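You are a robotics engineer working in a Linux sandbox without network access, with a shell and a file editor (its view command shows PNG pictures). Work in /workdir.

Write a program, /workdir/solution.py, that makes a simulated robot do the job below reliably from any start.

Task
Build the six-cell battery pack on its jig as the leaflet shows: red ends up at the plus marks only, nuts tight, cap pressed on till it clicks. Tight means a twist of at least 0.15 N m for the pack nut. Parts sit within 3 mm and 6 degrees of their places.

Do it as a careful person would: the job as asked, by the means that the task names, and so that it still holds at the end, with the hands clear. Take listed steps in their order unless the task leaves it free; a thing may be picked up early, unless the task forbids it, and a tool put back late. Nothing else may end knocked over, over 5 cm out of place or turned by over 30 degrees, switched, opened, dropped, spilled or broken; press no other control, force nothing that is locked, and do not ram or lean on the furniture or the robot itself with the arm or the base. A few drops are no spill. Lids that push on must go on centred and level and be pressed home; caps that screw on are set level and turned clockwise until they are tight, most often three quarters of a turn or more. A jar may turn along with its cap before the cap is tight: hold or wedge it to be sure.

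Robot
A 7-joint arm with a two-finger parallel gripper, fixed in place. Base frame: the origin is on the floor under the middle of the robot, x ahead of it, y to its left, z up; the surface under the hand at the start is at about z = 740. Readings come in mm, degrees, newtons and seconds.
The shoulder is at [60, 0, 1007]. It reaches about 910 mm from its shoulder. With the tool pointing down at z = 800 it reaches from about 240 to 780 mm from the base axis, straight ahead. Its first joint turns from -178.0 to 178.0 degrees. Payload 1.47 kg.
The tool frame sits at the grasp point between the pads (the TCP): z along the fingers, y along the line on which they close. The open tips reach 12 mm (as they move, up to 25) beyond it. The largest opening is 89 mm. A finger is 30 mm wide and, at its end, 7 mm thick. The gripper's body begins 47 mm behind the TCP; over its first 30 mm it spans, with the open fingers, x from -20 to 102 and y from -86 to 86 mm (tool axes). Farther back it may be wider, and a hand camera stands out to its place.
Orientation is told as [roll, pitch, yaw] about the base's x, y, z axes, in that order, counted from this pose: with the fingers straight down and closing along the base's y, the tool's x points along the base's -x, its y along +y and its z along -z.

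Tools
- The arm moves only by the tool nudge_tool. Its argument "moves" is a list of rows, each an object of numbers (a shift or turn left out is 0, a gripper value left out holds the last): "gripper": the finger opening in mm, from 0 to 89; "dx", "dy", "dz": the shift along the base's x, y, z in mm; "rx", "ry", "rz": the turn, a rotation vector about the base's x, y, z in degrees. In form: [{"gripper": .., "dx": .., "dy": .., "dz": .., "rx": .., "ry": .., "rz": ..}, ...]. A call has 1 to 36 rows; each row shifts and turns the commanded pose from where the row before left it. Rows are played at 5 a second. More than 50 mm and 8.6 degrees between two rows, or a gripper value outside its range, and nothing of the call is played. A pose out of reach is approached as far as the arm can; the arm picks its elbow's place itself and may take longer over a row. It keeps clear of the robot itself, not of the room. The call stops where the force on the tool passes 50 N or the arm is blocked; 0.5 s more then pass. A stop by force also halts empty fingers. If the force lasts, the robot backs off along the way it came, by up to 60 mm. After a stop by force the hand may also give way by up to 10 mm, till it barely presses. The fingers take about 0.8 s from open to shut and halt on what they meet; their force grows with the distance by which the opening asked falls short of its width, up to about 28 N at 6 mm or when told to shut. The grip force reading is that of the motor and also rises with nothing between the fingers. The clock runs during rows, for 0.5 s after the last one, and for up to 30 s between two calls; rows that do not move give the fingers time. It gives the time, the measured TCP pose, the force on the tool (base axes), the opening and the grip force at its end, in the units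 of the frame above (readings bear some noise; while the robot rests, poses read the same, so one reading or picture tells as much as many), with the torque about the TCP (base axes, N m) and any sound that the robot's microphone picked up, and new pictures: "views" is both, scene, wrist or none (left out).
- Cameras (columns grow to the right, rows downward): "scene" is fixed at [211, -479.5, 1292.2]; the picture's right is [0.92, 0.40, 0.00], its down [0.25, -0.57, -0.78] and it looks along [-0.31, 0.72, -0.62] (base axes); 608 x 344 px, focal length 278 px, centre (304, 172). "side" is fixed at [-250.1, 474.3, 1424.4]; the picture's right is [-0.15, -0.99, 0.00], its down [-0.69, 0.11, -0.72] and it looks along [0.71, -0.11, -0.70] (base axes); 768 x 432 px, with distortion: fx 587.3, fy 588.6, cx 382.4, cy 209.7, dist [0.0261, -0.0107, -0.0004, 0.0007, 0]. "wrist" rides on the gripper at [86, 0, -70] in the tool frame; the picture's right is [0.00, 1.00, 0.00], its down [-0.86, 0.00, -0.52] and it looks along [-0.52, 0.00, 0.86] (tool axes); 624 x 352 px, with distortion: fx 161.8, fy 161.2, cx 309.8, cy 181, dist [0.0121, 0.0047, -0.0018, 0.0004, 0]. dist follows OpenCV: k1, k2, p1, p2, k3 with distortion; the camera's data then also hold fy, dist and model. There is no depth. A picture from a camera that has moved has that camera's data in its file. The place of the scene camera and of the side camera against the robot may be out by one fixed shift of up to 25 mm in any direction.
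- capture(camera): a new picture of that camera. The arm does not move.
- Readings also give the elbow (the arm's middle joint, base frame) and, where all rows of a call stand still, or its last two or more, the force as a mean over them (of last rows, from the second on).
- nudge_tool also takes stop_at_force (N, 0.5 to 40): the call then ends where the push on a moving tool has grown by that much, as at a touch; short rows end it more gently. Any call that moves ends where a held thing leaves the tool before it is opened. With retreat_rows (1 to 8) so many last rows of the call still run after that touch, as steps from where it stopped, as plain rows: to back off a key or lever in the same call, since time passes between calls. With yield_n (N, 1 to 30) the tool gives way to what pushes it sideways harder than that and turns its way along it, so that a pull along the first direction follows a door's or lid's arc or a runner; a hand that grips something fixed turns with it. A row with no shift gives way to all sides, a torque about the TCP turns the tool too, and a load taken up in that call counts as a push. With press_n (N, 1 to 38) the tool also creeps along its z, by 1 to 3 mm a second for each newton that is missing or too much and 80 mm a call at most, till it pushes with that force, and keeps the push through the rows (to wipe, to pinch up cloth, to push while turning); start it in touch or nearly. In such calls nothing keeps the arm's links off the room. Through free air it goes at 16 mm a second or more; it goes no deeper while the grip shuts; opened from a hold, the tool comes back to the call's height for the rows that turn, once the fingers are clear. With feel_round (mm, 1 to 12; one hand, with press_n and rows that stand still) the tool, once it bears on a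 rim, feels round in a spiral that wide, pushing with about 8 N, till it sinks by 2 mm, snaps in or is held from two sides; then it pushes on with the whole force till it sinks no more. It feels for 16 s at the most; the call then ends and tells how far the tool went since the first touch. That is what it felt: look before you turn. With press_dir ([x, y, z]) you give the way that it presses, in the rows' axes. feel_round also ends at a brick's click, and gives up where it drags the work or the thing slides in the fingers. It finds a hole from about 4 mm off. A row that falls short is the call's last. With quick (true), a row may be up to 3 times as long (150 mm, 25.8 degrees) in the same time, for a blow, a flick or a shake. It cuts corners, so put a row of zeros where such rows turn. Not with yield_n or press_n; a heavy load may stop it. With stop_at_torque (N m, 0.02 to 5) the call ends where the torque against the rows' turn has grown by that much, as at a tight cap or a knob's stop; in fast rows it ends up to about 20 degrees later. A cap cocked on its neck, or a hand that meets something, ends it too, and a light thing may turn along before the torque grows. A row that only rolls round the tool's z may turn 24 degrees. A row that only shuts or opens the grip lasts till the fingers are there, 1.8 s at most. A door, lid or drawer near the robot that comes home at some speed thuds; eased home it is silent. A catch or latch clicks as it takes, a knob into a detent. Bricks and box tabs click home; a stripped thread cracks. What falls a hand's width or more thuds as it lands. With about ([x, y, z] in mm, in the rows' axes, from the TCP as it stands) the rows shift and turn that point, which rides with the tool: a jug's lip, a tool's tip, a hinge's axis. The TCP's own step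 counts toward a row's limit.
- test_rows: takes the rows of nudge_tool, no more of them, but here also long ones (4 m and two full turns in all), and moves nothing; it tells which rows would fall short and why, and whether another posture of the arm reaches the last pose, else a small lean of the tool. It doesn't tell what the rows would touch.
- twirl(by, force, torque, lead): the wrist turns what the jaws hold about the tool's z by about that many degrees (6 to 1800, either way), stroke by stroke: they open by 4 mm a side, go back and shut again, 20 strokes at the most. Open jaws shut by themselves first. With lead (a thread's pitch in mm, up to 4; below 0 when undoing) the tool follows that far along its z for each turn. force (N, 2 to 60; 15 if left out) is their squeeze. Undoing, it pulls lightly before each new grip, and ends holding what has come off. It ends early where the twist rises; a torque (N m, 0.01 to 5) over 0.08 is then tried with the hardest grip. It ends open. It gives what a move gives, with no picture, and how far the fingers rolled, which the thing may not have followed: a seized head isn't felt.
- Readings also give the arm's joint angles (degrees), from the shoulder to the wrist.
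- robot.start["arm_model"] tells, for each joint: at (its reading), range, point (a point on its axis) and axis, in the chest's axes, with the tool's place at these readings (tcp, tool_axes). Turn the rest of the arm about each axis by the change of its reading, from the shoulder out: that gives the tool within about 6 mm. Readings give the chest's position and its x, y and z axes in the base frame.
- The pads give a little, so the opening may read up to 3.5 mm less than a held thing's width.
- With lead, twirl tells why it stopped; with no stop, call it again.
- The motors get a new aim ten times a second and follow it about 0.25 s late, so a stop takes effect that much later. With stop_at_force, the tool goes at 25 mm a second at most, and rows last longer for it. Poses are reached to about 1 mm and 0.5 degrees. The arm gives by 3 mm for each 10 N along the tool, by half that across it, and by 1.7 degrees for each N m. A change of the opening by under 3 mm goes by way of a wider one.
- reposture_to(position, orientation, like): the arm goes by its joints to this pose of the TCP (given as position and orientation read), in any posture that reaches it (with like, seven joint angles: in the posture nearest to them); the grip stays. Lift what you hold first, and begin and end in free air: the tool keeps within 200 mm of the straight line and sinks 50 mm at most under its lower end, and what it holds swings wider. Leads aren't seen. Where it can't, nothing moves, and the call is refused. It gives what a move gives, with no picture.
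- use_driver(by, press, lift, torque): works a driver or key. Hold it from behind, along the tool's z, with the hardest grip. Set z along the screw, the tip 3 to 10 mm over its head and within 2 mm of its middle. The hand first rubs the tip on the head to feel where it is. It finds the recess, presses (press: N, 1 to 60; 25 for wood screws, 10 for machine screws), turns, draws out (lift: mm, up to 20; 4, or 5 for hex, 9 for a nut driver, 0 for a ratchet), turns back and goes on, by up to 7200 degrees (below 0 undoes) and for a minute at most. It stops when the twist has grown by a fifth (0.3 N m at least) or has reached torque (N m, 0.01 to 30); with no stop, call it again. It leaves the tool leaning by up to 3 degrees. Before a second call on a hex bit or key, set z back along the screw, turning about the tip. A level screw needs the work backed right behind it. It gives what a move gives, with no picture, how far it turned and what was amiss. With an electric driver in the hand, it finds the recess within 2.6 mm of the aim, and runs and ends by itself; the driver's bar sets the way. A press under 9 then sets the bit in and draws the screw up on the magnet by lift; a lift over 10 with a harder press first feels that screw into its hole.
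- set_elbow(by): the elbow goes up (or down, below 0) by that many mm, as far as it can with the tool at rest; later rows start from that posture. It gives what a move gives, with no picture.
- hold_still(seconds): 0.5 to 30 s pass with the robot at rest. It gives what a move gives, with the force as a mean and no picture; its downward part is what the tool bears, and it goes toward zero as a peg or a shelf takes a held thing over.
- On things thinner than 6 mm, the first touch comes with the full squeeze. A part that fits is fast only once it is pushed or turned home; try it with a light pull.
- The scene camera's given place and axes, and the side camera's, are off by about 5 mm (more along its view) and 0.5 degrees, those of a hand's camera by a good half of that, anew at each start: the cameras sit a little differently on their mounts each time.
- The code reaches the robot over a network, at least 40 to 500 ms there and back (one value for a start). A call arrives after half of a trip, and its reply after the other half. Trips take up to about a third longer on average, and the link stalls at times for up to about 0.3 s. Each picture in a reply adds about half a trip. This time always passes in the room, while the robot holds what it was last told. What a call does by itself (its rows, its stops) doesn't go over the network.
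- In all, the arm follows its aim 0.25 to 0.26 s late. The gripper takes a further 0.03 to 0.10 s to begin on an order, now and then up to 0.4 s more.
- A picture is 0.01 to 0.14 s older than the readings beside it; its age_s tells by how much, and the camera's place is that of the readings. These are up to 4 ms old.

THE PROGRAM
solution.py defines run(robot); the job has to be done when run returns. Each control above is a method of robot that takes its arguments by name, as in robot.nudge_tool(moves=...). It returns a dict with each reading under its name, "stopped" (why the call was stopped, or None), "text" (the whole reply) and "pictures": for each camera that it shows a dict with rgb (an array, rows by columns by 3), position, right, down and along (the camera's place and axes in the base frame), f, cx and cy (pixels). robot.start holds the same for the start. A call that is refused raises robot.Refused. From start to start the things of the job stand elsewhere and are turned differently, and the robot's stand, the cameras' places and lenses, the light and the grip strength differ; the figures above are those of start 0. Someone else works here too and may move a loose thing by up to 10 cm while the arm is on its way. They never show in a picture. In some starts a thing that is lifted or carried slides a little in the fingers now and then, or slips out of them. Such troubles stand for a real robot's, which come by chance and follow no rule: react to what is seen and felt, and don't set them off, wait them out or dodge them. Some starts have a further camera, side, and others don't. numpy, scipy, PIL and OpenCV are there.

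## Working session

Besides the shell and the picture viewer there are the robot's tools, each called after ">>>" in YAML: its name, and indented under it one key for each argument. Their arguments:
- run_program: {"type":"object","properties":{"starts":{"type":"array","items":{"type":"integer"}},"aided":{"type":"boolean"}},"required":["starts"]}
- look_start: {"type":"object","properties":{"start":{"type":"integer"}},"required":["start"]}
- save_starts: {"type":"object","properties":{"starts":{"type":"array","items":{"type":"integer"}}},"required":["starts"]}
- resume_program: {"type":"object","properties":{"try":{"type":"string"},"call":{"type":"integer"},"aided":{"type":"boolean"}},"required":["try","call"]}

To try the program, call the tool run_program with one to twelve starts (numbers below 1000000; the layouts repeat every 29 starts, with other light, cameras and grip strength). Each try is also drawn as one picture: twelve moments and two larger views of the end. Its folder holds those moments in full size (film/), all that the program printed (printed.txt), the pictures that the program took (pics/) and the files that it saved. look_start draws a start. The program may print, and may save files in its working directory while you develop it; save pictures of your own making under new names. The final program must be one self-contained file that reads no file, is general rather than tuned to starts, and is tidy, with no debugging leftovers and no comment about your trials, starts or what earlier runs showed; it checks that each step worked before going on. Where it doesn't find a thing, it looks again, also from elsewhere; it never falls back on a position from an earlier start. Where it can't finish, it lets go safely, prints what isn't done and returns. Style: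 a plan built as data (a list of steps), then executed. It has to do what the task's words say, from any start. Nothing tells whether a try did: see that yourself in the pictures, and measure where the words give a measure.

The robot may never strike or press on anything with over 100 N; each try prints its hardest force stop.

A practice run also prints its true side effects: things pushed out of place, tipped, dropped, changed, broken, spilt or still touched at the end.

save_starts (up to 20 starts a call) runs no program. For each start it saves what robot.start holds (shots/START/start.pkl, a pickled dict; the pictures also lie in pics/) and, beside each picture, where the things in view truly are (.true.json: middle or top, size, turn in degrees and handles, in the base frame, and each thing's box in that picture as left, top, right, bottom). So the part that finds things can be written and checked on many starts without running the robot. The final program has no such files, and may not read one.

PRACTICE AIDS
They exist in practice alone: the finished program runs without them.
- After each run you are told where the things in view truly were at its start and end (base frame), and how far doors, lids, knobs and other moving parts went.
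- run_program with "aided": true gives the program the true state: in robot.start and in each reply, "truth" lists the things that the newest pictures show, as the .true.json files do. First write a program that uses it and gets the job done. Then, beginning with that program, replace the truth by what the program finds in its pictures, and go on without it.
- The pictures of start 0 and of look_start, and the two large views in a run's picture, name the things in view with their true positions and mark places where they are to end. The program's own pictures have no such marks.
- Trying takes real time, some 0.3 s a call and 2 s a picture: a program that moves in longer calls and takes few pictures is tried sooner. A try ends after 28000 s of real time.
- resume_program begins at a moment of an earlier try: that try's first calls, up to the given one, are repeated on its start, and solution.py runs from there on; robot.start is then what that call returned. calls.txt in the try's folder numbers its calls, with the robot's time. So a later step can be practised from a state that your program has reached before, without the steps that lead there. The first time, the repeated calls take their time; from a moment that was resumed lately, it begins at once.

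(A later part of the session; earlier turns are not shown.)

```bash
cd /workdir; cat src/h_handler.py
```

```text
# ---------------------------------------------------------------- picking up and putting down

SEATED = 2.4
CATCH = 1.0


def squared(hold, grasp):
    """A hold as the closing fingers leave it: with the thing square to them and midway between them."""
    R = swing(hold[:3, 1], grasp.hold[:3, 1]) @ hold[:3, :3]
    return pose(grasp.point - R @ (apply(inverse(hold), grasp.point) * (1, 0, 1)), R)


class Handler(Scout):
    """Takes things from where they lie to where they should be."""

    grasp = None

    def loose(self, *but):
        return [thing for thing in self.bench.others(*but) if thing.shape.grips and not thing.placed]

    def withdraw(self, distance=STANDOFF):
        arm = self.arm
        arm.lose_aim()
        if not arm.line(shifted(arm.aim, distance * way_out(arm.aim)), 10, stop_at_force=15) and arm.reading["stopped"]:
            raise Trouble(f"the hand can't draw back: {arm.stopped}")

    def pick(self, thing, move, photos):
        arm, name, grasp = self.arm, thing.shape.name, move.grasp
        change, T = inverse(thing.T) @ move.start, move.start @ grasp.hold
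        self.travel(shifted(T, STANDOFF * way_out(T)), grasp.opening)
        photo, blockers = self.photo(), solids_of(self.bench.others(thing))
        edges, _, amount = evidence(thing, [photo], blockers)
        self.log("standoff", thing, edges, amount)
        if amount > 10 and edges < 0.2:
            raise Trouble(f"the {name} is no longer where it was")
        fit([thing], photos + [photo], [Prior(thing.T, 1, (0.3, 0.3, 1))], (2, 2), [blockers])
        start = thing.T @ change
        T = start @ grasp.hold
        self.mishaps.append(T)
        for distance in (15, 0):
            if not arm.line(shifted(T, distance * way_out(T)), 5, stop_at_force=4) and gap(arm.tool, T)[0] > 2.5:
                raise Trouble(f"the fingers met something on the way to the {name}")
        hold = squared(inverse(start) @ arm.tool, grasp)
        if not -4.5 < arm.grip(0, 2) - grasp.width < 2:
            width = arm.opening
            arm.grip(grasp.opening)
            raise Trouble(f"the fingers shut to {width:.0f} mm, which isn't the {name}")
        self.held, self.hold, self.grasp, thing.T = thing, hold, grasp, start
        self.mishaps.pop()
        self.log("gripped", thing)
        # A plate that is cocked on the posts comes free only if it is levelled on the way up.
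        lifted = turned(thing.shape, thing.T, swing(thing.T[:3, 2], Z)) if thing.shape.long and tilt_of(thing.T) < 10 else thing.T
        if not arm.line(shifted(lifted @ inverse(thing.T) @ arm.aim, 26 * Z), 5, stop_at_force=12) or not self.holding():
            raise Trouble(f"the {name} didn't come up with the hand")

    def holding(self):
        return self.held is not None and self.arm.opening > max(self.grasp.width - 6, 2)

    def feel_hold(self):
        if not self.holding():
            raise Trouble(f"the {self.held.shape.name} slipped out")

    def check_hold(self):
        """Looks at the held thing, corrects the hold if it has slid or turned between the pads, and gives the photo."""
        self.feel_hold()
        photo, thing = self.photo(), self.held
        across, out, believed = photo.tool[:3, 1], way_out(photo.tool), thing.T
        axes, point = np.c_[np.cross(across, out), across, out], apply(believed, self.grasp.point)
        shift, tilt, turns = (0.25, 0.4, (0, 8, -8, 20, -20)) if thing.shape.long else (0.1, 0.03, (0,))
        tries = []
        for drop, turn in grid((0, 3, 6, 10, 14), turns):
            R = spin(across, turn)
            thing.T = pose(point - R @ point - drop * out, R) @ believed
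            fit([thing], [photo], [Prior(thing.T, (shift, shift, 1.5), (tilt, 5 if turn else tilt, tilt), axes)], (3, 2, 2))
            edges, colours, _ = evidence(thing, [photo])
            slide = (point - apply(thing.T, self.grasp.point)) @ out
            tries.append((edges + 0.2 * colours - 0.012 * abs(slide) - 0.2 * bool(turn), thing.T))
        thing.T = max(tries, key=lambda entry: entry[0])[1]
        self.log("hold", thing, believed, tries[0][0], max(entry[0] for entry in tries[1:]) + 0.15)
        self.hold = inverse(thing.T) @ photo.tool
        return photo

    def hover(self, goal, entry):
        """Carries the held thing to well over where it may first meet something, and gives a photo from there."""
        self.travel(shifted(goal @ self.hold, (entry + 25) * Z))
        return self.check_hold()

    def approach(self, goal, entry):
        """Brings the held thing to just over where it may first meet something."""
        arm, T = self.arm, goal @ self.hold
        if self.bench.obstacles(self.held).gaps(hand_solids(self.grasp.width), [T]).min() < -1:
            raise Trouble(f"the {self.held.shape.name} has shifted too far in the fingers")
        arm.lose_aim()
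        for height in (entry + 25, entry + 13, entry + 4):
            if not arm.line(shifted(T, height * Z), 4, stop_at_force=4):
                break

    def sink(self, goal, force):
        """Lowers the held thing till it bears; gives how far over the goal it is then."""
        arm, height = self.arm, (goal @ self.hold)[2, 3]
        arm.line(shifted(arm.aim, (height - arm.aim[2, 3] - 12) * Z), 2.5, stop_at_force=force)
        self.feel_hold()
        self.log("lower", self.held, goal @ self.hold)
        return arm.tool[2, 3] - height

    def work_in(self, goal, radius):
        """Lowers the held thing, feeling round for as long as that gets it deeper; gives how far over the goal it ends."""
        before, short = np.inf, self.sink(goal, 6)
        while SEATED < short < before - 1.5:
            self.arm.follow([self.arm.aim] * 3, press_n=10, feel_round=radius, press_dir=[0, 0, -1])
            before, short = short, self.sink(goal, 6)
        return short

    def thread(self, goal, entry, radius):
        """Taps the held plate down, each time where the posts most likely still are, till both are in its holes."""
        arm, holes = self.arm, grid(POSTS, [0], [0])
        errors = np.random.default_rng(0).normal(0, (0.3 * radius, 0.3 * radius, 0.35), (300, 3))
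        guesses = [goal @ level((x, y, 0), yaw) for x, y, yaw in errors]
        posts, odds = np.array([apply(T, holes)[:, :2] for T in guesses]), np.ones(len(guesses))
        caught = np.linalg.norm(posts[:, None] - posts, axis=-1).max(-1) < CATCH
        for _ in range(10):
            T = guesses[np.argmax(caught @ odds)] @ self.hold
            arm.line(shifted(T, (entry + 4) * Z), 2.5, rest=3, stop_at_force=4)
            free = arm.reading
            through = arm.line(shifted(T, (entry - 5) * Z), 1.5, rest=3, stop_at_force=2.5)
            self.feel_hold()
            self.log("tap", self.held, goal @ self.hold, free, through)
            if through:
                return True
            tried = apply(arm.tool @ inverse(self.hold), holes)[:, :2]
            odds *= np.where(np.linalg.norm(posts - tried, axis=-1).max(-1) < CATCH, 0.2, 1)
        return False

    def let_go(self):
        thing, self.held = self.held, None
        thing.T = self.arm.tool @ inverse(self.hold)
        self.arm.grip(self.grasp.width + RELEASE, 2)
        self.withdraw()

    def set_down(self, goal):
        thing = self.held
        self.hover(goal, 0)
        self.approach(goal, 0)
        if self.sink(goal, 2.5) > 12:
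            self.mishaps.append(goal @ self.hold)
            raise Trouble(f"the {thing.shape.name} met something where it was to be set down")
        self.let_go()

    def fetch(self, thing, goals, inspect=None, pending=()):
        """Picks the thing up, to go to one of the goals, after clearing the way; gives that goal.

        goals gives (cost, pose) pairs. A thing that no one grip takes there is first set down in a handier way.
        """
        for _ in range(6):
            photos = self.locate(thing)
            if inspect:
                inspect(thing, photos)
            self.settle_doubts()
            wanted = goals()
            move = self.choose(thing, wanted, self.loose(thing, *pending))
            self.log("move", thing, move)
            if move is None:
                self.restage(thing, wanted[0][1][2, :3] if wanted else Z, photos)
            elif move.blockers:
                self.clear_away(move.blockers[0], [thing, *pending])
            else:
                self.pick(thing, move, photos)
                return move.goal
        raise Trouble(f"no way was found to take the {thing.shape.name}")

    def clear_away(self, thing, pending):
        self.set_down(self.fetch(thing, lambda: self.free_places(thing, resting_axis(thing.shape, thing.T)[1], pending), None, pending))

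    def restage(self, thing, up, photos):
        """Sets the thing down on bare bench, with the axis up, or as near to that as one grip allows."""
        for axis in sorted([*thing.shape.ups, *thing.shape.leans], key=lambda axis: -axis @ up):
            move = self.choose(thing, self.free_places(thing, axis, wanted=up), [], rough=True)
            self.log("move", thing, move)
            if move:
                self.pick(thing, move, photos)
                return self.set_down(move.goal)
        self.bench.claim(thing, 40)
        raise Trouble(f"the {thing.shape.name} can't be gripped where it lies")

    def note_drop(self):
        """Takes the thing that was held to lie below the hand, and doubts what it may have hit."""
        thing, self.held = self.held, None
        thing.T = self.arm.tool @ inverse(self.hold)
        below = solids_of(self.bench.others(thing))
        while sunk(thing) < -2 and below.clearance(apply(thing.T, thing.shape.skin)).min() > 0:
            thing.T = shifted(thing.T, -2 * Z)
        for other in self.loose():
            other.doubtful |= np.linalg.norm(other.middle - thing.middle) < thing.shape.radius + other.shape.radius + 40

    def recover(self):
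        """Gets the hand free and empty, and the arm back into its usual posture."""
        arm = self.arm
        if self.held and not self.holding():
            self.note_drop()
        cramped = "out of reach" in arm.reading["text"]
        if arm.tool[2, 3] < TABLE + 170:
            self.withdraw()
        if cramped:
            self.reset_posture()
        if self.held:
            thing = self.held
            self.check_hold()
            # The finger tips may reach below the thing, and then meet the bench first.
            places = [(cost + lift, shifted(T, lift * Z)) for (cost, T), lift in grid(self.free_places(thing, thing.T[2, :3]), (0, 7))]
            grasp, obstacles = self.grasp._replace(hold=self.hold), self.bench.obstacles(thing)
            costs = self.efforts(obstacles, [grasp], places)[0] if places else []
            _, goal, _ = self.roomiest(obstacles, grasp, grasp.width + RELEASE, places, costs, [], np.inf)
            if goal is None:
                raise Trouble(f"there is no place for the {thing.shape.name}")
            self.set_down(goal)

    def abandon(self):
        """Lowers what is still held straight down till it bears, lets go, and starts afresh from the usual posture."""
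        arm = self.arm
        arm.lose_aim()
        if self.held:
            self.held.T = arm.tool @ inverse(self.hold)
            arm.line(shifted(arm.aim, (sunk(self.held) - 5) * Z), 5, stop_at_force=3)
            self.let_go()
        self.reset_posture()
```

```bash
cd /workdir; cat src/i_builder.py; cat src/e_bench.py
```

```text
# ---------------------------------------------------------------- the job

# Heights in the holder's frame: where each part's origin ends, and how far over that it first meets the pack.
SEATS = {CELL: (SLOT_FLOOR + 35, 22.0), SPACER: (SHOULDER, 25.0), BOARD: (SLOT_FLOOR + 70, 13.0), NUT: (81.4, 5.6), CAP: (80.0, 10.5)}
NUT_HOME = SEATS[BOARD][0] + BOARD_TOP
PITCH, TWIST, LEAST_TWIST = 0.8, 0.24, 0.17
PLAY = 1.3
FLIP = pose(R=spin(X, 180))


class Builder(Handler):
    """The steps of the leaflet. Each one raises Trouble unless it has seen or felt that it worked."""

    def __init__(self, robot):
        super().__init__(robot)
        self.marks, self.parts, self.turned = None, {}, {}
        self.drift = np.zeros(3)

    @property
    def pack(self):
        return self.bench.all(HOLDER)[0].T

    def take_stock(self):
        self.find_jig()
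        self.survey()

    def next_part(self, shape, merit=lambda thing: thing.score):
        self.settle_doubts()
        found = self.bench.all(shape, False)
        return max(found, key=merit) if found else next(thing for thing in self.bench.missing if thing.shape is shape)

    def sits(self, thing, goal, photos, felt=False):
        """Whether the photos show the thing at the goal, where its height may have been felt; if so, it counts as placed."""
        seen, blockers = Thing(thing.shape, goal), solids_of(self.bench.others(thing))
        wanted = seen.middle
        fit([seen], photos, [Prior(goal, (2, 2, 0.1), (0.3, 0.3, 1)) if felt else Prior(goal, 4, 5)], (3, 2, 2), [blockers])
        seen.score = score_of(seen, photos, blockers)[0]
        off = np.linalg.norm(seen.middle - wanted)
        lean = angle(seen.T[:3, 2], goal[:3, 2]) if thing.shape.round else gap(seen.T, goal)[1]
        self.log("sits", seen, off, lean)
        thing.placed = seen.score > 0.33 and off < 3 and lean < (2 if thing.shape.long else 8)
        if thing.placed:
            thing.T, thing.doubtful = goal, False
        return thing.placed

    def track_pack(self, photo, point):
        """Follows the pack within its play in the jig, as the photo shows it at the point; gives its shift."""
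        placed, back = [thing for thing in self.bench.things if thing.placed], -self.drift / 2
        total, weights = back, 1.0
        for thing in [thing for thing in placed if thing.shape.long]:
            seen, blockers = Thing(thing.shape, shifted(thing.T, back)), solids_of(self.bench.others(thing))
            spread = fit([seen], [photo], [Prior(seen.T, (1.5, 1.5, 0.05), (0.02, 0.02, 0.3))], (3, 2, 2), [blockers])
            weight = evidence(seen, [photo], blockers)[0] / (spread[:2].max() ** 2 + 0.04)
            total, weights = total + weight * (apply(seen.T @ inverse(thing.T), point) - point), weights + weight
        shift = np.clip(self.drift + total / weights * (1, 1, 0), -PLAY, PLAY) - self.drift
        self.drift = self.drift + shift
        self.log("track", shift, weights)
        for thing in placed:
            thing.T = shifted(thing.T, shift)
        return shift

    def on_post(self, nut, goal):
        """Whether the held nut is round its post, and hasn't slid down beside it."""
        photo = self.photo()
        post = goal[:3, 3] + self.track_pack(photo, goal[:3, 3])
        fit([nut], [photo], [Prior(nut.T, (1.5, 1.5, 0.2), 3)], (3, 2, 2))
        self.log("on post", nut.T[:3, 3] - post)
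        return np.linalg.norm((nut.T[:3, 3] - post)[:2]) < 3.2

    def install(self, thing, seat, entry, inspect=None, press=None):
        """Puts the thing on its seat, and sees that it sits there."""
        name = thing.shape.name
        goal = self.fetch(thing, lambda: [(0, seat @ twin) for twin in thing.shape.twins], inspect)
        for radius in (2, 2, 3, 3) if thing.shape is NUT else (3, 4, 4, 5):
            goal = shifted(goal, self.track_pack(self.hover(goal, entry), goal[:3, 3]))
            self.approach(goal, entry)
            if thing.shape not in (SPACER, BOARD) or self.thread(goal, entry, radius):
                short = self.work_in(goal, radius)
                if short < entry - 3 and (thing.shape is not NUT or self.on_post(thing, goal)):
                    break
            self.withdraw(20)
        else:
            self.mishaps.append(goal @ self.hold)
            raise Trouble(f"the {name} doesn't go in")
        if press:
            press()
        self.let_go()
        thing.T = goal
        if not (short < SEATED and self.sits(thing, goal, [self.photo()], True) or self.sits(thing, goal, self.look_at(thing))):
            raise Trouble(f"the {name} doesn't sit in its place")

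    def seat(self, shape, x=0.0):
        return self.pack @ pose((x, 0, SEATS[shape][0]))

    def read_marks(self, holder, photos):
        """Turns the holder's frame so that the marks are on its -y side."""
        blockers = solids_of(self.bench.others(holder))
        for side in (None, -1, 1):
            if side:
                face = apply(holder.T, grid(SLOTS, [15.5 * side], [16]))
                photos = photos + self.look(face, 1, 72, holder, side * holder.T[:3, 1])
            front, back = (redness(holder, photos, side, blockers) for side in (-1, 1))
            self.log("marks", front, back)
            for values, other, turn in ((front, back, 0), (back, front, 180)):
                if (values > 0.2).sum() >= 2 or side == 1 and (other < 0.1).sum() >= 4 and not (other > 0.2).any():
                    holder.T = holder.T @ level((0, 0, 0), turn)
                    return
        raise Trouble("the holder's marks can't be read")

    def place_holder(self):
        holder, seat = self.next_part(HOLDER), self.bench.jig.T @ pose((0, 0, JIG_TOP))
        self.install(holder, seat, 12.0, self.read_marks)
        photos = self.look(apply(seat, grid(SLOTS, [-15.5], [16])), 2, 72, holder, -seat[:3, 1])
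        blockers = solids_of(self.bench.others(holder))
        holder.T = seat
        fit([holder], photos, [Prior(seat, (0.7, 0.7, 0.05), (0.02, 0.02, 0.4))], (2, 2), [blockers])
        marks = redness(holder, photos, -1, blockers)
        self.log("pack", inverse(seat) @ holder.T, marks)
        if np.isnan(marks).any() or (marks > 0.2).sum() != 3:
            holder.placed = False
            raise Trouble("three plus marks don't show on the arrow's side")
        self.marks = marks > 0.2

    def place_cell(self, plus, number):
        """The cell in that slot of those marked plus (red end up), or of the others (red end down)."""
        x = np.array(SLOTS)[self.marks == plus][number]
        up = 1 if plus else -1
        cell = self.next_part(CELL, lambda cell: 300 * round(up * cell.T[2, 2]) - np.linalg.norm(cell.middle - self.pack[:3, 3]))
        self.install(cell, self.seat(CELL, x) @ (np.eye(4) if plus else FLIP), SEATS[CELL][1])

    def place_plate(self, shape):
        self.install(self.next_part(shape), self.seat(shape), SEATS[shape][1])

    def place_nut(self, post):
        nut = self.next_part(NUT)
        self.install(nut, self.seat(NUT, post), SEATS[NUT][1])
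        self.parts[post], self.turned[post] = nut, 0.0

    def stand_over_nut(self, post):
        """The open fingers round the nut, with the tool on the post's axis."""
        arm, nut = self.arm, self.parts[post]
        height = max(SEATS[NUT][0] - PITCH * self.turned[post] / 360, NUT_HOME)
        nut.T = self.pack @ pose((post, 0, height))
        place = nut.T[:3, 3] + (tip_reach(2 * NUT_RADIUS) + NUT_COLLAR) * Z
        T = pose(place, hand_axes(self.kinematics.bearing(place)))
        if gap(arm.tool, T)[0] > 5:
            self.travel(shifted(T, 35 * Z), 2 * NUT_RADIUS + 14)
            arm.line(shifted(T, 14 * Z), 5, stop_at_force=4)
        else:
            T = pose(place, swing(arm.tool[:3, 2], -Z) @ arm.tool[:3, :3])
        for _ in range(2):
            arm.line(T, 4, stop_at_force=4)
        if gap(arm.tool, T)[0] > 3:
            raise Trouble("the fingers don't get round the nut")

    def twirl(self, post, by):
        """Screws the nut on; gives the twist at which that ended early, or 0."""
        self.stand_over_nut(post)
        reply = self.arm.call("twirl", by=max(by, 30), force=20, torque=TWIST, lead=PITCH)
        self.arm.lose_aim()
        self.turned[post] += reply.get("fingers rolled", 0)
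        self.log("twirl", reply)
        why = reply["stopped"] or ""
        if "hold nothing" in why:
            self.parts[post].placed = False
            raise Trouble("the nut isn't on its post")
        told = re.search(r"([\d.]+) N m", why)
        return TWIST if "torque asked for" in why else float(told[1]) if told else 0.0

    def resists(self, post):
        """Whether the nut withstands the least twist that counts as tight, in one slow turn of the hand."""
        arm = self.arm
        self.stand_over_nut(post)
        arm.grip(0, 2)
        free = arm.follow([pose(arm.aim[:3, 3], spin(Z, -turn) @ arm.aim[:3, :3]) for turn in np.arange(1, 31) * 1.5],
                          stop_at_torque=LEAST_TWIST)
        why = arm.stopped
        self.log("resists", why)
        arm.grip(2 * NUT_RADIUS + 12, 2)
        arm.lose_aim()
        return not free and "torque" in why

    def run_down(self, post):
        """Screws the nut on till it is just clear of the board, which then still lies level."""
        wanted = (SEATS[NUT][0] - NUT_HOME - 0.8) / PITCH * 360
        for _ in range(4):
            if self.turned[post] > wanted - 30 or self.twirl(post, wanted - self.turned[post]):
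                break
        self.withdraw()

    def tighten(self, post):
        full = (SEATS[NUT][0] - NUT_HOME) / PITCH * 360
        for _ in range(7):
            twist = self.twirl(post, min(max(full - self.turned[post], 0) + 400, 1800))
            if twist > LEAST_TWIST or (twist or self.turned[post] > full + 350) and self.resists(post):
                break
        else:
            raise Trouble("the nut doesn't get tight")
        self.withdraw()
        nut = self.parts[post]
        if not self.sits(nut, self.pack @ pose((post, 0, NUT_HOME)), self.look_at(nut)):
            raise Trouble("the nut is stiff but not down on the board")

    def find_opening(self, cap, photos):
        """Turns the cap's frame so that its open end is at the bottom."""
        ends = {end: end * cap.T[:3, 2] for end in (1, -1) if end * cap.T[2, 2] > -0.5}
        for facing in ends.values():
            if len(ends) > 1:
                photos = photos + self.look(cap.middle[None], 1, 55, cap, facing)
        top, bottom = (np.nan_to_num(hollowness(cap, photos, end), nan=0.08) for end in (1, -1))
        self.log("opening", top, bottom)
        if top > bottom:
            cap.T = cap.T @ pose((0, 0, CAP_TOP)) @ FLIP

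    def press_cap(self):
        arm = self.arm
        for force in (14, 20, 26):
            if "snap" not in arm.heard:
                arm.follow([arm.aim] * 8, press_n=force, press_dir=[0, 0, -1])
                self.log("press", force)
        if "snap" not in arm.heard:
            raise Trouble("the cap didn't click")

    def place_cap(self):
        board = self.bench.all(BOARD)[0]
        blockers = solids_of(self.bench.others(board))
        fit([board], self.look_at(board), [Prior(board.T, (0.7, 0.7, 0.2), (0.2, 0.1, 0.4))], (2, 2), [blockers])
        seat = level((*board.T[:2, 3], self.seat(CAP)[2, 3]), heading(board.T[:3, 0]))
        self.arm.heard, self.drift = "", np.zeros(3)
        self.install(self.next_part(CAP), seat, SEATS[CAP][1], self.find_opening, self.press_cap)


Step = namedtuple("Step", "text action arguments")

PLAN = [
    Step("find the jig and the parts", Builder.take_stock, ()),
    Step("put the holder in the jig", Builder.place_holder, ()),
    *(Step(f"put in cell {n + 1} with its red end up", Builder.place_cell, (True, n)) for n in range(3)),
    *(Step(f"put in cell {n + 1} with its red end down", Builder.place_cell, (False, n)) for n in range(3)),
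    Step("put on the spacer", Builder.place_plate, (SPACER,)),
    Step("put on the contact board", Builder.place_plate, (BOARD,)),
    Step("put on the first nut", Builder.place_nut, (POSTS[0],)),
    Step("run the first nut down", Builder.run_down, (POSTS[0],)),
    Step("put on the second nut", Builder.place_nut, (POSTS[1],)),
    Step("tighten the second nut", Builder.tighten, (POSTS[1],)),
    Step("tighten the first nut", Builder.tighten, (POSTS[0],)),
    Step("make sure that the second nut is still tight", Builder.tighten, (POSTS[1],)),
    Step("press on the cap", Builder.place_cap, ()),
    Step("take the hand clear", Builder.stand_clear, ()),
]
ATTEMPTS = 7


def attempt(builder, step):
    """Tries a step, and again after each trouble; tells whether it was done."""
    for _ in range(ATTEMPTS):
        try:
            step.action(builder, *step.arguments)
            return True
        except Trouble as trouble:
            print(f"Trying to {step.text}: {trouble}.")
        for remedy in (builder.recover, builder.recover, builder.abandon):
            try:
                remedy()
                break
            except Trouble as trouble:
                print(f"Freeing the hand: {trouble}.")
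    return False


def build(builder):
    for number, step in enumerate(PLAN):
        builder.log("step", step.text)
        if not attempt(builder, step):
            attempt(builder, PLAN[-1])
            print("Not done: " + "; ".join(step.text for step in PLAN[number:-1]) + ".")
            return
    print("The pack is built.")


# ---------------------------------------------------------------- what is on the bench

# Each shape, how many there are, and how many guesses of each stance to try when all the bench is searched.
KIT = ((HOLDER, 1, 3), (SPACER, 1, 2), (BOARD, 1, 2), (CELL, 6, 9), (STAND, 1, 4), (TRAY, 1, 4), (PEGBOARD, 1, 4),
       (CAP, 1, 6), (NUT, 2, 14))
OPEN = 89.0
ZONE = 420.0


def opaque(points, photos):
    """Those of the points through which no photo shows the bench."""
    for photo in photos:
        pixels, seen = photo.shows(points)
        points = points[~(seen & photo.plain_bench[photo.index(pixels)])]
    return points


def substantial(points):
    """The points without the small clumps that hang in the air."""
    pairs = KDTree(points).query_pairs(25, output_type="ndarray")
    _, clump = connected_components(coo_array((np.ones(len(pairs)), pairs.T), (len(points),) * 2))
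    return points[(np.bincount(clump)[clump] > 15) | np.isin(clump, clump[points[:, 2] < TABLE + 70])]


class Obstacles:
    """Surface points of the things about, and of the clutter, to keep a moving body away from."""

    def __init__(self, things, clutter):
        self.things, self.tests = things, 0
        clouds = [apply(thing.T, thing.shape.skin) for thing in things] + [clutter]
        self.points = np.concatenate(clouds)
        self.tree = KDTree(self.points)
        self.owner = np.repeat(np.arange(len(clouds)), [len(cloud) for cloud in clouds])

    def distances(self, points):
        return np.minimum(self.tree.query(points)[0], points[:, 2] - TABLE)

    def gaps(self, body, poses, limit=20.0):
        """The body's least distance, over the poses, to each thing, then to the clutter, then to the bench."""
        gaps = np.full(len(self.things) + 2, limit)
        for T in poses:
            self.tests += 1
            balls = self.tree.query_ball_point(apply(T, body.frames[:, :3, 3]), np.linalg.norm(body.half, axis=1) + limit)
            near = np.unique(np.concatenate(balls)).astype(int)
            np.minimum.at(gaps, self.owner[near], body.clearance((self.points[near] - T[:3, 3]) @ T[:3, :3]))
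            gaps[-1] = min(gaps[-1], body.bounds(T)[0][2] - TABLE)
        return gaps


class Bench:
    """The things found so far, points on everything else that stands up, and the bare parts of the bench."""

    def __init__(self):
        self.jig, self.things, self.missing = None, [], []
        self.clutter = np.zeros((0, 3))
        self.bare = self.corner = self.step = None

    def all(self, shape, placed=None):
        return [thing for thing in self.things if thing.shape is shape and placed in (None, thing.placed)]

    def others(self, *things):
        return [thing for thing in self.things if thing not in things]

    def obstacles(self, *without):
        return Obstacles(self.others(*without), self.clutter)

    def covers(self, thing):
        return np.linalg.norm(thing.middle - self.jig.middle) < ZONE

    def fence_in(self):
        """Takes the bench to be crowded beyond the zone that is surveyed."""
        fence = [spin(Z, a) @ (radius, 0, 75) for a, radius in grid(np.arange(0, 360, 1.5), ZONE + np.arange(50, 150, 30))]
        self.clutter = np.r_[self.clutter, self.jig.T[:3, 3] + fence]

    def add_clutter(self, pair, photos):
        """Notes what a stereo pair shows above the bench. Tall things are taken to go on behind what is seen of them."""
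        points = stereo(*pair)
        points = opaque(points[(points[:, 2] > TABLE + 12) & (points[:, 2] < TABLE + 320)], photos)
        cells, counts = np.unique((points / 8).round(), axis=0, return_counts=True)
        points = substantial(8 * cells[counts > 2])
        tall = points[points[:, 2] > TABLE + 100]
        behind = np.concatenate([tall + depth * unit((tall - pair[0].eye) * (1, 1, 0)) for depth in range(12, 73, 12)])
        self.clutter = np.unique(np.r_[self.clutter, points, opaque(8 * (behind / 8).round(), photos)], axis=0)

    def claim(self, thing, margin=16):
        """Drops the clutter that is part of a known thing."""
        self.clutter = self.clutter[thing.solids.clearance(self.clutter) > margin]

    def map_bare(self, hull):
        """Notes where the bench is bare, or will be once the parts are gone."""
        self.corner, self.step = hull.low[:2], hull.step
        points = np.indices((*hull.size[:2], 1)).reshape(3, -1).T * self.step + hull.low + 5 * Z
        parts = solids_of(thing for thing in self.things if thing.shape.grips and not thing.doubtful)
        bare = np.pad((hull.share["bench"][:, :, 0] > 0.5) | (parts.clearance(points) < 20).reshape(hull.size[:2]), 1)
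        covered = (self.clutter[self.clutter[:, 2] > TABLE + 100, :2] - self.corner) / self.step + 1
        bare[tuple(np.clip(covered.round().astype(int), 0, len(bare) - 1).T)] = False
        self.bare = ndimage.distance_transform_edt(bare)[1:-1, 1:-1] * self.step

    def room(self, points):
        """How far the bench is bare round each point."""
        at = (points[..., :2] - self.corner) / self.step
        return ndimage.map_coordinates(self.bare, np.moveaxis(at, -1, 0), order=1)
```

```bash
cd /workdir; cat src/b_shapes.py
```

```text
# ---------------------------------------------------------------- the parts

COLOURS = ("red", "orange", "yellow", "green", "blue", "black", "metal", "card", "bench", "any", "dot")


class Shape:
    """What a part looks like: solids, sampled edges and coloured spots, in its own frame."""

    def __init__(self, name, step, twins=(0,), ups=(Z,), slack=2.0, leans=(), gloss=0.0):
        """twins: turns about z that look alike; ups: its axes that may point up at rest, to within slack degrees;
        leans: rolls about x at which it may be let go, to tip over."""
        self.leans = [spin(X, -roll) @ Z for roll in leans]
        self.name, self.step, self.gloss = name, step, gloss
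        self.twins, self.ups, self.slack = [level((0, 0, 0), yaw) for yaw in twins], np.array(ups), slack
        self.round = len(twins) > 2
        self.parts, self.rods = [], []
        self.edge_rows, self.spot_rows = [], []
        self.probes, self.stances, self.grips = [], [], []

    def edge(self, p, tangent, inward, normal, colour, weight):
        """One point of a face's rim; inward points over the face."""
        self.edge_rows.append(np.r_[p, tangent, inward, normal, COLOURS.index(colour), weight])

    def spot(self, p, normal, colour):
        self.spot_rows.append(np.r_[p, normal, COLOURS.index(colour)])

    def probe(self, colours, weight, points):
        """Points that show one of the colours from all sides or, with a weight below 0, that don't."""
        self.probes += [(colour, weight, np.array(points, float)) for colour in colours.split()]

    def grip(self, point, across, width, bites, cost=0.0, rough=False):
        """Fingers may close across the point; bites tells how far past it their tips may go, and at what cost.

        A rough grip is good only for setting the part down in a handier way.
        """
        self.grips.append((np.array(point, float), across, width, bites, cost, rough))

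    def stance(self, rolls, span=360, step=15, heights=(0, 7), axis=X):
        """Ways to lie, one family for each roll about the axis: facing any way, on something of these heights."""
        skin = Solids(self.parts).skin(8.0)
        for roll in rolls:
            family = []
            for yaw, height in grid(range(0, span, step), heights):
                R = spin(Z, yaw) @ spin(axis, roll)
                low, high = (skin @ R.T).min(0), (skin @ R.T).max(0)
                family.append(pose((*-(low + high)[:2] / 2, height - low[2]), R))
            self.stances.append(family)

    def polygon(self, corners, normal, colour, weight=1.0, sides=None):
        corners = np.array(corners, float)
        for i in range(len(corners)) if sides is None else sides:
            a, b = corners[i - 1], corners[i]
            tangent = unit(b - a)
            inward = np.cross(normal, tangent)
            inward *= np.sign(inward @ (corners.mean(0) - a))
            n = max(1, round(np.linalg.norm(b - a) / self.step))
            for t in (np.arange(n) + 0.8) / (n + 0.6):
                self.edge(a + t * (b - a), tangent, inward, normal, colour, weight)

    def patch(self, xs, ys, z, colour, weight=1.0):
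        corners = [(xs[0], ys[0], z), (xs[1], ys[0], z), (xs[1], ys[1], z), (xs[0], ys[1], z)]
        self.polygon(corners, Z, colour, weight)

    def circle(self, x, y, z, radius, colour, weight=1.0, hole=False, up=1):
        n = max(10, round(2 * np.pi * radius / self.step))
        for a in np.arange(n) * 2 * np.pi / n:
            out = np.array([np.cos(a), np.sin(a), 0])
            self.edge(np.array([x, y, z]) + radius * out, np.cross(Z, out), out if hole else -out, up * Z, colour, weight)

    def hoop(self, z, radius, up, colour, weight):
        """The end of a cylinder's wall; up tells which end."""
        n = max(10, round(2 * np.pi * radius / self.step))
        for a in np.arange(n) * 2 * np.pi / n:
            out = np.array([np.cos(a), np.sin(a), 0])
            self.edge(z * Z + radius * out, np.cross(Z, out), -up * Z, out, colour, weight)

    def box(self, xs, ys, zs, colour, weight=1.0, foot=0.0):
        """A block with the rim of its top; foot is the weight of its other edges."""
        self.parts.append(block(xs, ys, zs))
        self.patch(xs, ys, zs[1], colour, weight)
        ring = [(xs[0], ys[0]), (xs[1], ys[0]), (xs[1], ys[1]), (xs[0], ys[1])]
        for a, b, normal in zip(ring, ring[1:] + ring[:1], (-Y, X, Y, -X)):
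            if foot:
                face = [(*a, zs[1]), (*a, zs[0]), (*b, zs[0]), (*b, zs[1])]
                self.polygon(face, normal, colour, foot, sides=(1, 2, 3))

    def guide(self, out, inner, outer, span):
        """One of the jig's blue guides, chamfered on its inner side."""
        along = np.abs(np.cross(Z, out))
        section = [(inner, JIG_TOP), (inner, 16.5), (inner + 2.0, 20.0), (outer, 20.0), (outer, JIG_TOP)]
        ends = [np.array([out * d + along * s + Z * z for d, z in section]) for s in sorted(span)]
        self.parts.append(block(*zip(np.min(ends, (0, 1)), np.max(ends, (0, 1)) - Z)))
        self.polygon(ends[0], -along, "blue", sides=(1, 4))
        self.polygon(ends[1], along, "blue", sides=(1, 4))
        for i, normal, sides in ((0, -out, (0, 1, 3)), (1, unit(Z - 1.7 * out), (1, 3)), (2, Z, (1, 2, 3)), (3, out, (1, 2, 3))):
            self.polygon([ends[0][i], ends[0][i + 1], ends[1][i + 1], ends[1][i]], normal, "blue", sides=sides)
        for t in (0.3, 0.7):
            self.spot(t * ends[0][2] + (1 - t) * ends[1][2], Z, "blue")

    def rod(self, x, y, radius, zs, colour, weight=1.0):
        """A cylinder, seen by its outline."""
        self.parts.append(drum(x, y, radius, zs))
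        n = max(2, round((zs[1] - zs[0]) / self.step))
        for t in (np.arange(n) + 0.5) / n:
            self.rods.append((x, y, zs[0] + t * (zs[1] - zs[0]), radius, COLOURS.index(colour), weight))

    def done(self, core=None):
        """core: points well inside the part, where no other thing can be."""
        self.solids = Solids(self.parts)
        self.skin = self.solids.skin(5.0)
        self.edges = np.array(self.edge_rows)
        self.spots = np.array(self.spot_rows)
        self.rods = np.array(self.rods).reshape(-1, 6)
        self.middle = (self.skin.min(0) + self.skin.max(0)) / 2
        self.core = (self.skin + self.middle) / 2 if core is None else np.array(core)
        self.radius = np.linalg.norm(self.skin - self.middle, axis=1).max()
        self.extent = np.ptp(self.skin, axis=0)
        self.corners = self.skin[ConvexHull(self.skin).vertices]
        self.small, self.long = self.radius < 20, self.radius > 50
        self.freedom = 1.2 / np.hypot(np.roll(self.extent, 1), np.roll(self.extent, 2))
        return self

    def outline(self, eye):
        """Edge rows that face an eye given in the part's frame."""
        sight = unit(eye - self.edges[:, :3])
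        rows = [self.edges[(sight * self.edges[:, 9:12]).sum(1) > 0.12]]
        if len(self.rods):
            axis, radius = self.rods[:, :3], self.rods[:, 3:4]
            to_eye = (eye - axis) * (1, 1, 0)
            span = np.linalg.norm(to_eye, axis=1, keepdims=True)
            facing = unit(to_eye)
            cosine = np.minimum(radius / np.maximum(span, 1e-6), 1)
            seen = (span[:, 0] - radius[:, 0]) > 0.12 * np.abs(eye[2] - axis[:, 2])
            for side in (-1, 1):
                out = facing * cosine + side * np.cross(Z, facing) * np.sqrt(1 - cosine ** 2)
                rows.append(np.c_[axis + radius * out, np.tile(Z, (len(out), 1)), -out, out, self.rods[:, 4:]][seen])
        return np.concatenate(rows)


SLOTS = (-60.0, -36.0, -12.0, 12.0, 36.0, 60.0)
POSTS = (-82.0, 82.0)
JIG_TOP, HOLDER_TOP, SLOT_FLOOR, SHOULDER, POST_TOP = 8.0, 26.2, 4.0, 62.0, 87.0
CELL_RADIUS = 10.3
BOARD_TOP, PLUG_TOP, CAP_TOP = 2.8, 16.5, 15.6
NUT_RADIUS, NUT_TOP, NUT_COLLAR = 11.8, 13.0, 4.0
EITHER_WAY, ANY_WAY = (0, 180), range(0, 360, 15)


def grid(*axes):
    return list(itertools.product(*axes))


def frame_round(x, y, zs):
    """Points on a level rectangle with these half sides."""
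    xs, ys = (np.linspace(-h, h, max(2, round(h / 6)) + 2)[1:-1] for h in (x, y))
    return grid(xs, (-y, y), zs), grid((-x, x), ys, zs)


def ring(radius, zs):
    return [spin(Z, a) @ (radius, 0, z) for a, z in grid(range(0, 360, 45), zs)]


def make_jig():
    s = Shape("jig", 4.0)
    s.box((-112.6, 112.6), (-34.5, 34.5), (0, JIG_TOP), "metal", 0.5)
    for end in (-1, 1):
        s.guide(end * X, 93.5, 99.5, (-12, 12))
        for side in (-1, 1):
            s.guide(side * Y, 15.5, 20.5, (71 * end, 89 * end))
    s.polygon([(-12.5, -23, JIG_TOP), (12.5, -23, JIG_TOP), (0, -33, JIG_TOP)], Z, "yellow", 1.5)
    for x, y in ((-3, -26), (3, -26), (0, -28)):
        s.spot((x, y, JIG_TOP), Z, "yellow")
    for x, y in itertools.product((-50, -25, 25, 50), (-26, 26)):
        s.spot((x, y, JIG_TOP), Z, "metal")
    s.probe("metal", 1.0, grid(range(-60, 61, 15), (-28, -10, 10, 28), [7]) + grid((-106, 106), (-20, 0, 20), [7]))
    s.probe("blue", 1.0, grid((-96, 96), (-6, 0, 6), [14]) + grid((-84, -76, 76, 84), (-18, 18), [14]))
    s.probe("yellow", 0.3, grid((-3, 3), [-26], [JIG_TOP]))
    for points in frame_round(121, 43, [4]):
        s.probe("metal", -0.4, points)
    s.stance([0], 360, 6, [0])
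    return s.done()


def make_plate(name, x, y, top):
    s = Shape(name, 5.0, EITHER_WAY)
    s.box((-x, x), (-y, y), (0, top), "card", 1.0, 0.3)
    inner = grid(np.linspace(8 - x, x - 8, 5), np.linspace(8 - y, y - 8, 5), [top])
    for point in inner:
        s.spot(point, Z, "card")
    s.probe("card", 1.0, inner)
    for points in frame_round(x + 8, y + 8, [top]):
        s.probe("card", -0.5, points)
    s.stance([0], 180, 6, [0])
    return s


def make_stand():
    s = make_plate("cell stand", 44, 70, 20)
    for x, y in grid((-26, 26), (-52, 0, 52)):
        s.circle(x, y, 20, 11.2, "any", hole=True)
    return s.done()


def make_tray():
    s = make_plate("parts tray", 105, 55, 6)
    for x, y in grid((-87, 87), (-31, 31)):
        s.box((x - 4, x + 4), (y - 11, y + 11), (6, 15), "any", 0.5)
    s.probe("orange blue", 0.8, grid((-60, -30, 0, 30, 60), (-31, 0, 31), [12]))
    return s.done()


def make_pegboard():
    s = make_plate("nut tray", 28, 85, 6)
    s.parts += [drum(0, y, 2.0, (6, 15)) for y in (-57, 0, 57)]
    return s.done()


def make_holder():
    s = Shape("holder", 4.0, ups=(Z, Y, -Y), leans=(33, -33, 37, -37))
    s.box((-93, 93), (-15, 15), (0, HOLDER_TOP), "black", 1.0, 0.3)
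    for x in SLOTS:
        s.circle(x, 0, HOLDER_TOP, 11.6, "any", 0.5, hole=True)
        for side in (-1, 1):
            s.spot((x + 12, 11 * side, HOLDER_TOP), Z, "black")
            s.spot((x - 12, 11 * side, HOLDER_TOP), Z, "black")
            s.spot((x + 12, 15 * side, 12), side * Y, "black")
    for x in POSTS:
        s.rod(x, 0, 4.8, (HOLDER_TOP, SHOULDER), "any", 0.3)
        s.rod(x, 0, 2.5, (SHOULDER, POST_TOP), "any", 1.0)
    s.probe("black", 1.0, grid(range(-88, 89, 11), (-10, 10), (5, 21)))
    s.probe("metal", 0.15, grid(POSTS, [0], (40, 50, 60, 70)))
    for points in frame_round(99, 21, (8, 22)):
        s.probe("black", -0.4, points)
    s.stance([0, 90, -90], 180, 6, [2])
    for x in (0, -24, 24):
        s.grip((x, 0, 13), Y, 30, {9: 0, 5: 1, -1: 3}, abs(x) / 8)
    for x in (0, -24, 24):
        s.grip((x, 0, HOLDER_TOP / 2), Z, HOLDER_TOP, {-3: 0, -7: 2}, 6.0 + abs(x) / 8, rough=True)
    return s.done()


def make_cell():
    """Its z points to the red end; the origin is in the middle."""
    s = Shape("cell", 3.0, ANY_WAY, (Z, Y, -Z), 10.0)
    s.rod(0, 0, CELL_RADIUS, (-35, 21), "green")
    s.rod(0, 0, CELL_RADIUS, (21, 34), "red")
    s.circle(0, 0, 34, CELL_RADIUS, "red")
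    s.circle(0, 0, 35, 4.0, "any", 0.5)
    s.circle(0, 0, -35, CELL_RADIUS, "any", 0.7, up=-1)
    s.circle(0, 0, -35, 8.0, "any", 0.7, up=-1)
    for a in range(0, 360, 45):
        out = spin(Z, a) @ X
        for z, colour in ((-29, "green"), (-15, "green"), (0, "green"), (14, "green"), (28, "red")):
            s.spot(out * CELL_RADIUS + z * Z, out, colour)
        s.spot(out * 7.5 + 34 * Z, Z, "red")
        s.spot(out * 4.0 - 35 * Z, -Z, "metal")
    s.probe("green", 0.6, ring(6, (-22, -10, 2, 14)))
    s.probe("green red metal", 0.5, ring(5, (-28, -14, 0, 14, 28)))
    s.probe("green red metal", -0.5, ring(16, (-28, -14, 0, 14, 28)))
    s.probe("red", 0.3, ring(7, [31]))
    s.probe("metal", 0.3, ring(4, [-35]))
    s.probe("green", -0.3, ring(5, (-43, 29)))
    s.stance([0, 180], 1, heights=(0, 5, 12))
    s.stance([90])
    for z in (-20, 20):
        s.grip((0, 0, z), X, 21, {18: 0, 10: 1, 6: 2, 2: 4})
    s.grip((0, 0, 0), Z, 70, {6: 0, 2: 4}, 6.0, rough=True)
    return s.done()


def make_spacer():
    s = Shape("spacer", 4.0, EITHER_WAY, (Z, Y, -Y), leans=(55, -55))
    s.box((-93, 93), (-15, 15), (0, 10), "orange", 0.7, 0.5)
    for x in SLOTS:
        s.circle(x, 0, 10, 10.9, "orange", hole=True)
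        for dx, y in itertools.product((-12, 12), (-10, 10)):
            s.spot((x + dx, y, 10), Z, "orange")
    for x in POSTS:
        s.circle(x, 0, 10, 2.7, "orange", hole=True)
        for y in (-9, 9):
            s.spot((x * 1.05, y, 10), Z, "orange")
    s.probe("orange", 1.0, grid(range(-72, 73, 24), (-11, 11), [6]) + grid((-88, -78, 78, 88), (-9, 9), [6]))
    for points in frame_round(99, 21, [6]):
        s.probe("orange", -0.5, points)
    s.stance([0, 90], 180, 6, (2, 14))
    for x in (0, -24, 24):
        s.grip((x, 0, 5), Y, 30, {10: 0, 5: 1, 2.5: 3}, abs(x) / 8)
    s.grip((0, 0, 5), Z, 10, {0: 0, -5: 3}, 6.0, rough=True)
    return s.done()


def make_board():
    s = Shape("board", 3.0, ups=(Z, Y, -Y, -Z), leans=(50, -50, 150, -150))
    s.box((-93, 93), (-15, 15), (0, BOARD_TOP), "blue", 0.3)
    for xs, colour in (((-67, -57), "red"), ((-54, -18), "metal"), ((18, 54), "metal"), ((57, 67), "metal")):
        s.patch(xs, (-7, 7), BOARD_TOP, colour)
        for y in (-3, 0, 3):
            s.spot((np.mean(xs), y, BOARD_TOP), Z, colour)
    for x in POSTS:
        s.circle(x, 0, BOARD_TOP, 2.7, "blue", hole=True)
        for y in (-9, 9):
            s.spot((x, y, BOARD_TOP), Z, "blue")
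            s.spot((x * 0.9, y, BOARD_TOP), Z, "blue")
    s.box((-8, 8), (-4, 4), (BOARD_TOP, PLUG_TOP), "yellow", 1.0, 0.5)
    for normal in (Z, Y, -Y):
        s.spot((0, 0, 10) + normal * (0, 4, 7), normal, "yellow")
    s.probe("blue", 1.0, grid(range(-84, 85, 12), (-11, 11), [2]) + grid((-88, -74, 74, 88), (-5, 5), [2]))
    s.probe("yellow", 0.3, grid((-4, 0, 4), [0], (6, 12)))
    s.probe("red", 0.2, grid([-62], (-3, 3), [BOARD_TOP]))
    s.probe("metal", 0.2, grid((-46, -36, -26, 26, 36, 46, 62), [0], [BOARD_TOP]))
    for points in frame_round(99, 21, [2]):
        s.probe("blue", -0.4, points)
    s.stance([0, 35, -35, 140, -140], 360, 8, (2, 12))
    s.grip((0, 0, 10), Y, 8, {5: 0, 2: 2})
    s.grip((0, 0, 10), X, 16, {5: 0, 2: 2}, 4.0)
    for x in (-30, 30):
        s.grip((x, 0, 1.4), Z, BOARD_TOP, {-3: 0, -7: 3}, 6.0, rough=True)
        s.grip((x, 0, 1.4), Y, 30, {6: 0, 1: 3}, 6.0, rough=True)
    return s.done()


def make_nut():
    """It mirrors its surroundings, so its colour counts for little."""
    s = Shape("nut", 2.0, ANY_WAY, (Z, Y, -Z), 4.0, (40, 102, 107), 0.6)
    for radius, zs in ((NUT_RADIUS, (NUT_COLLAR, NUT_TOP)), (4.2, (0, NUT_COLLAR))):
        s.rod(0, 0, radius, zs, "any", 0.6)
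        s.hoop(zs[0], radius, -1, "any", 0.4)
        s.circle(0, 0, zs[0], radius - 0.2, "any", 0.8, up=-1)
    s.hoop(NUT_TOP, NUT_RADIUS, 1, "any", 0.4)
    s.circle(0, 0, NUT_TOP, NUT_RADIUS - 0.2, "any")
    s.circle(0, 0, NUT_TOP, 2.6, "any", 1.5, hole=True)
    s.circle(0, 0, 0, 2.6, "any", 1.0, hole=True, up=-1)
    for a in range(0, 360, 45):
        s.spot(spin(Z, a) @ X * 7 + NUT_TOP * Z, Z, "metal")
        s.spot(spin(Z, a) @ X * 9 + NUT_COLLAR * Z, -Z, "metal")
        s.spot(spin(Z, a) @ X * NUT_RADIUS + 9 * Z, spin(Z, a) @ X, "metal")
    s.probe("metal", 1.0, ring(7.5, [10]))
    s.probe("dot", 0.8, [(0, 0, NUT_TOP - 0.5)])
    s.probe("stray", 0.8, [(0, 0, 8)])
    s.probe("metal", -0.5, ring(17, [10]))
    s.probe("bench card", 0.15, ring(17, [10]))
    s.stance([0, 180], 1)
    s.stance([25, 50], step=30, heights=(0, 4))
    s.stance([90], heights=[0])
    s.grip((0, 0, 8.5), X, 23.5, {5.5: 0, 3.5: 1, 1.5: 4, -0.5: 12})
    s.grip((0, 0, 6.5), Z, NUT_TOP, {7: 0, 3: 3}, 6.0, rough=True)
    return s.done(core=ring(7, (7, 10)))


def make_cap():
    s = Shape("cap", 2.0, EITHER_WAY, (Z, Y, -Y, X, -X, -Z), 10.0, (25, -25, 120, -120))
    s.box((-10.8, 10.8), (-6.8, 6.8), (0, CAP_TOP), "red", 1.0, 1.0)
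    s.polygon([(-10.8, -6.8, 0), (10.8, -6.8, 0), (10.8, 6.8, 0), (-10.8, 6.8, 0)], -Z, "red")
    for normal in (X, -X, Y, -Y, Z, -Z):
        for a in (-1, 1):
            s.spot((0, 0, 8) + (normal + 0.4 * a * (1 - np.abs(normal))) * (11, 7, 8), normal, "red")
    s.probe("red", 1.0, grid((-8, 0, 8), (-4, 4), (4, 12)))
    for points in frame_round(15, 11, (4, 12)):
        s.probe("red", -0.5, points)
    s.stance([0, 90], 180)
    s.stance([90], 180, axis=Y)
    s.grip((0, 0, 8), Y, 13.8, {4.5: 0, 2.5: 1, 0: 4, -2.5: 12})
    s.grip((0, 0, 8), X, 21.8, {4.5: 0, 2.5: 1, 0: 4, -2.5: 12}, 2.0)
    s.grip((0, 0, 8), Z, CAP_TOP, {4: 0, 1: 3}, 6.0, rough=True)
    return s.done()


JIG, STAND, TRAY, PEGBOARD = make_jig(), make_stand(), make_tray(), make_pegboard()
HOLDER, CELL, SPACER, BOARD, NUT, CAP = make_holder(), make_cell(), make_spacer(), make_board(), make_nut(), make_cap()


def tip_reach(opening):
    """How far the finger tips stand beyond the TCP; they swing on 55 mm links."""
    return np.sqrt(55.0 ** 2 - (opening / 2 - 9.0) ** 2) - 29.8


def finger_solids(opening):
    y, z = opening / 2, tip_reach(opening)
    items = []
    for side in (-1, 1):
        for wide, ys, zs in ((15, (0, 8), (-10, 0)), (16, (0, 13), (-34, -10)), (16, (0, 25), (-52, -34)),
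                             (14, (0, 42), (-100, -52))):
            items.append(block((-wide, wide), side * (y + np.array(ys)), z + np.array(zs)))
    return Solids(items)


PALM = Solids([block((-21, 21), (-52, 52), (-77, -47)), block((-38, 38), (-55, 55), (-150, -77))])
HOUSING = Solids([block((-26, 26), (-57, 57), (-77, -43)), block((-44, 44), (-61, 61), (-150, -72)),
                  block((20, 109), (-22, 22), (-120, -50)), drum(0, 0, 55, (-300, -150))])
# Balls (x, y, z, radius) well inside the housing, for a quick first test of the room for it.
CORE = np.array([(0, -25, -105, 26), (0, 25, -105, 26), (0, -35, -62, 12), (0, 35, -62, 12), (88, 0, -70, 12),
                 (88, 0, -100, 12), (0, 0, -170, 45), (0, 0, -240, 45)], float)


@functools.lru_cache(64)
def hand_solids(opening):
    return finger_solids(opening) + HOUSING
```

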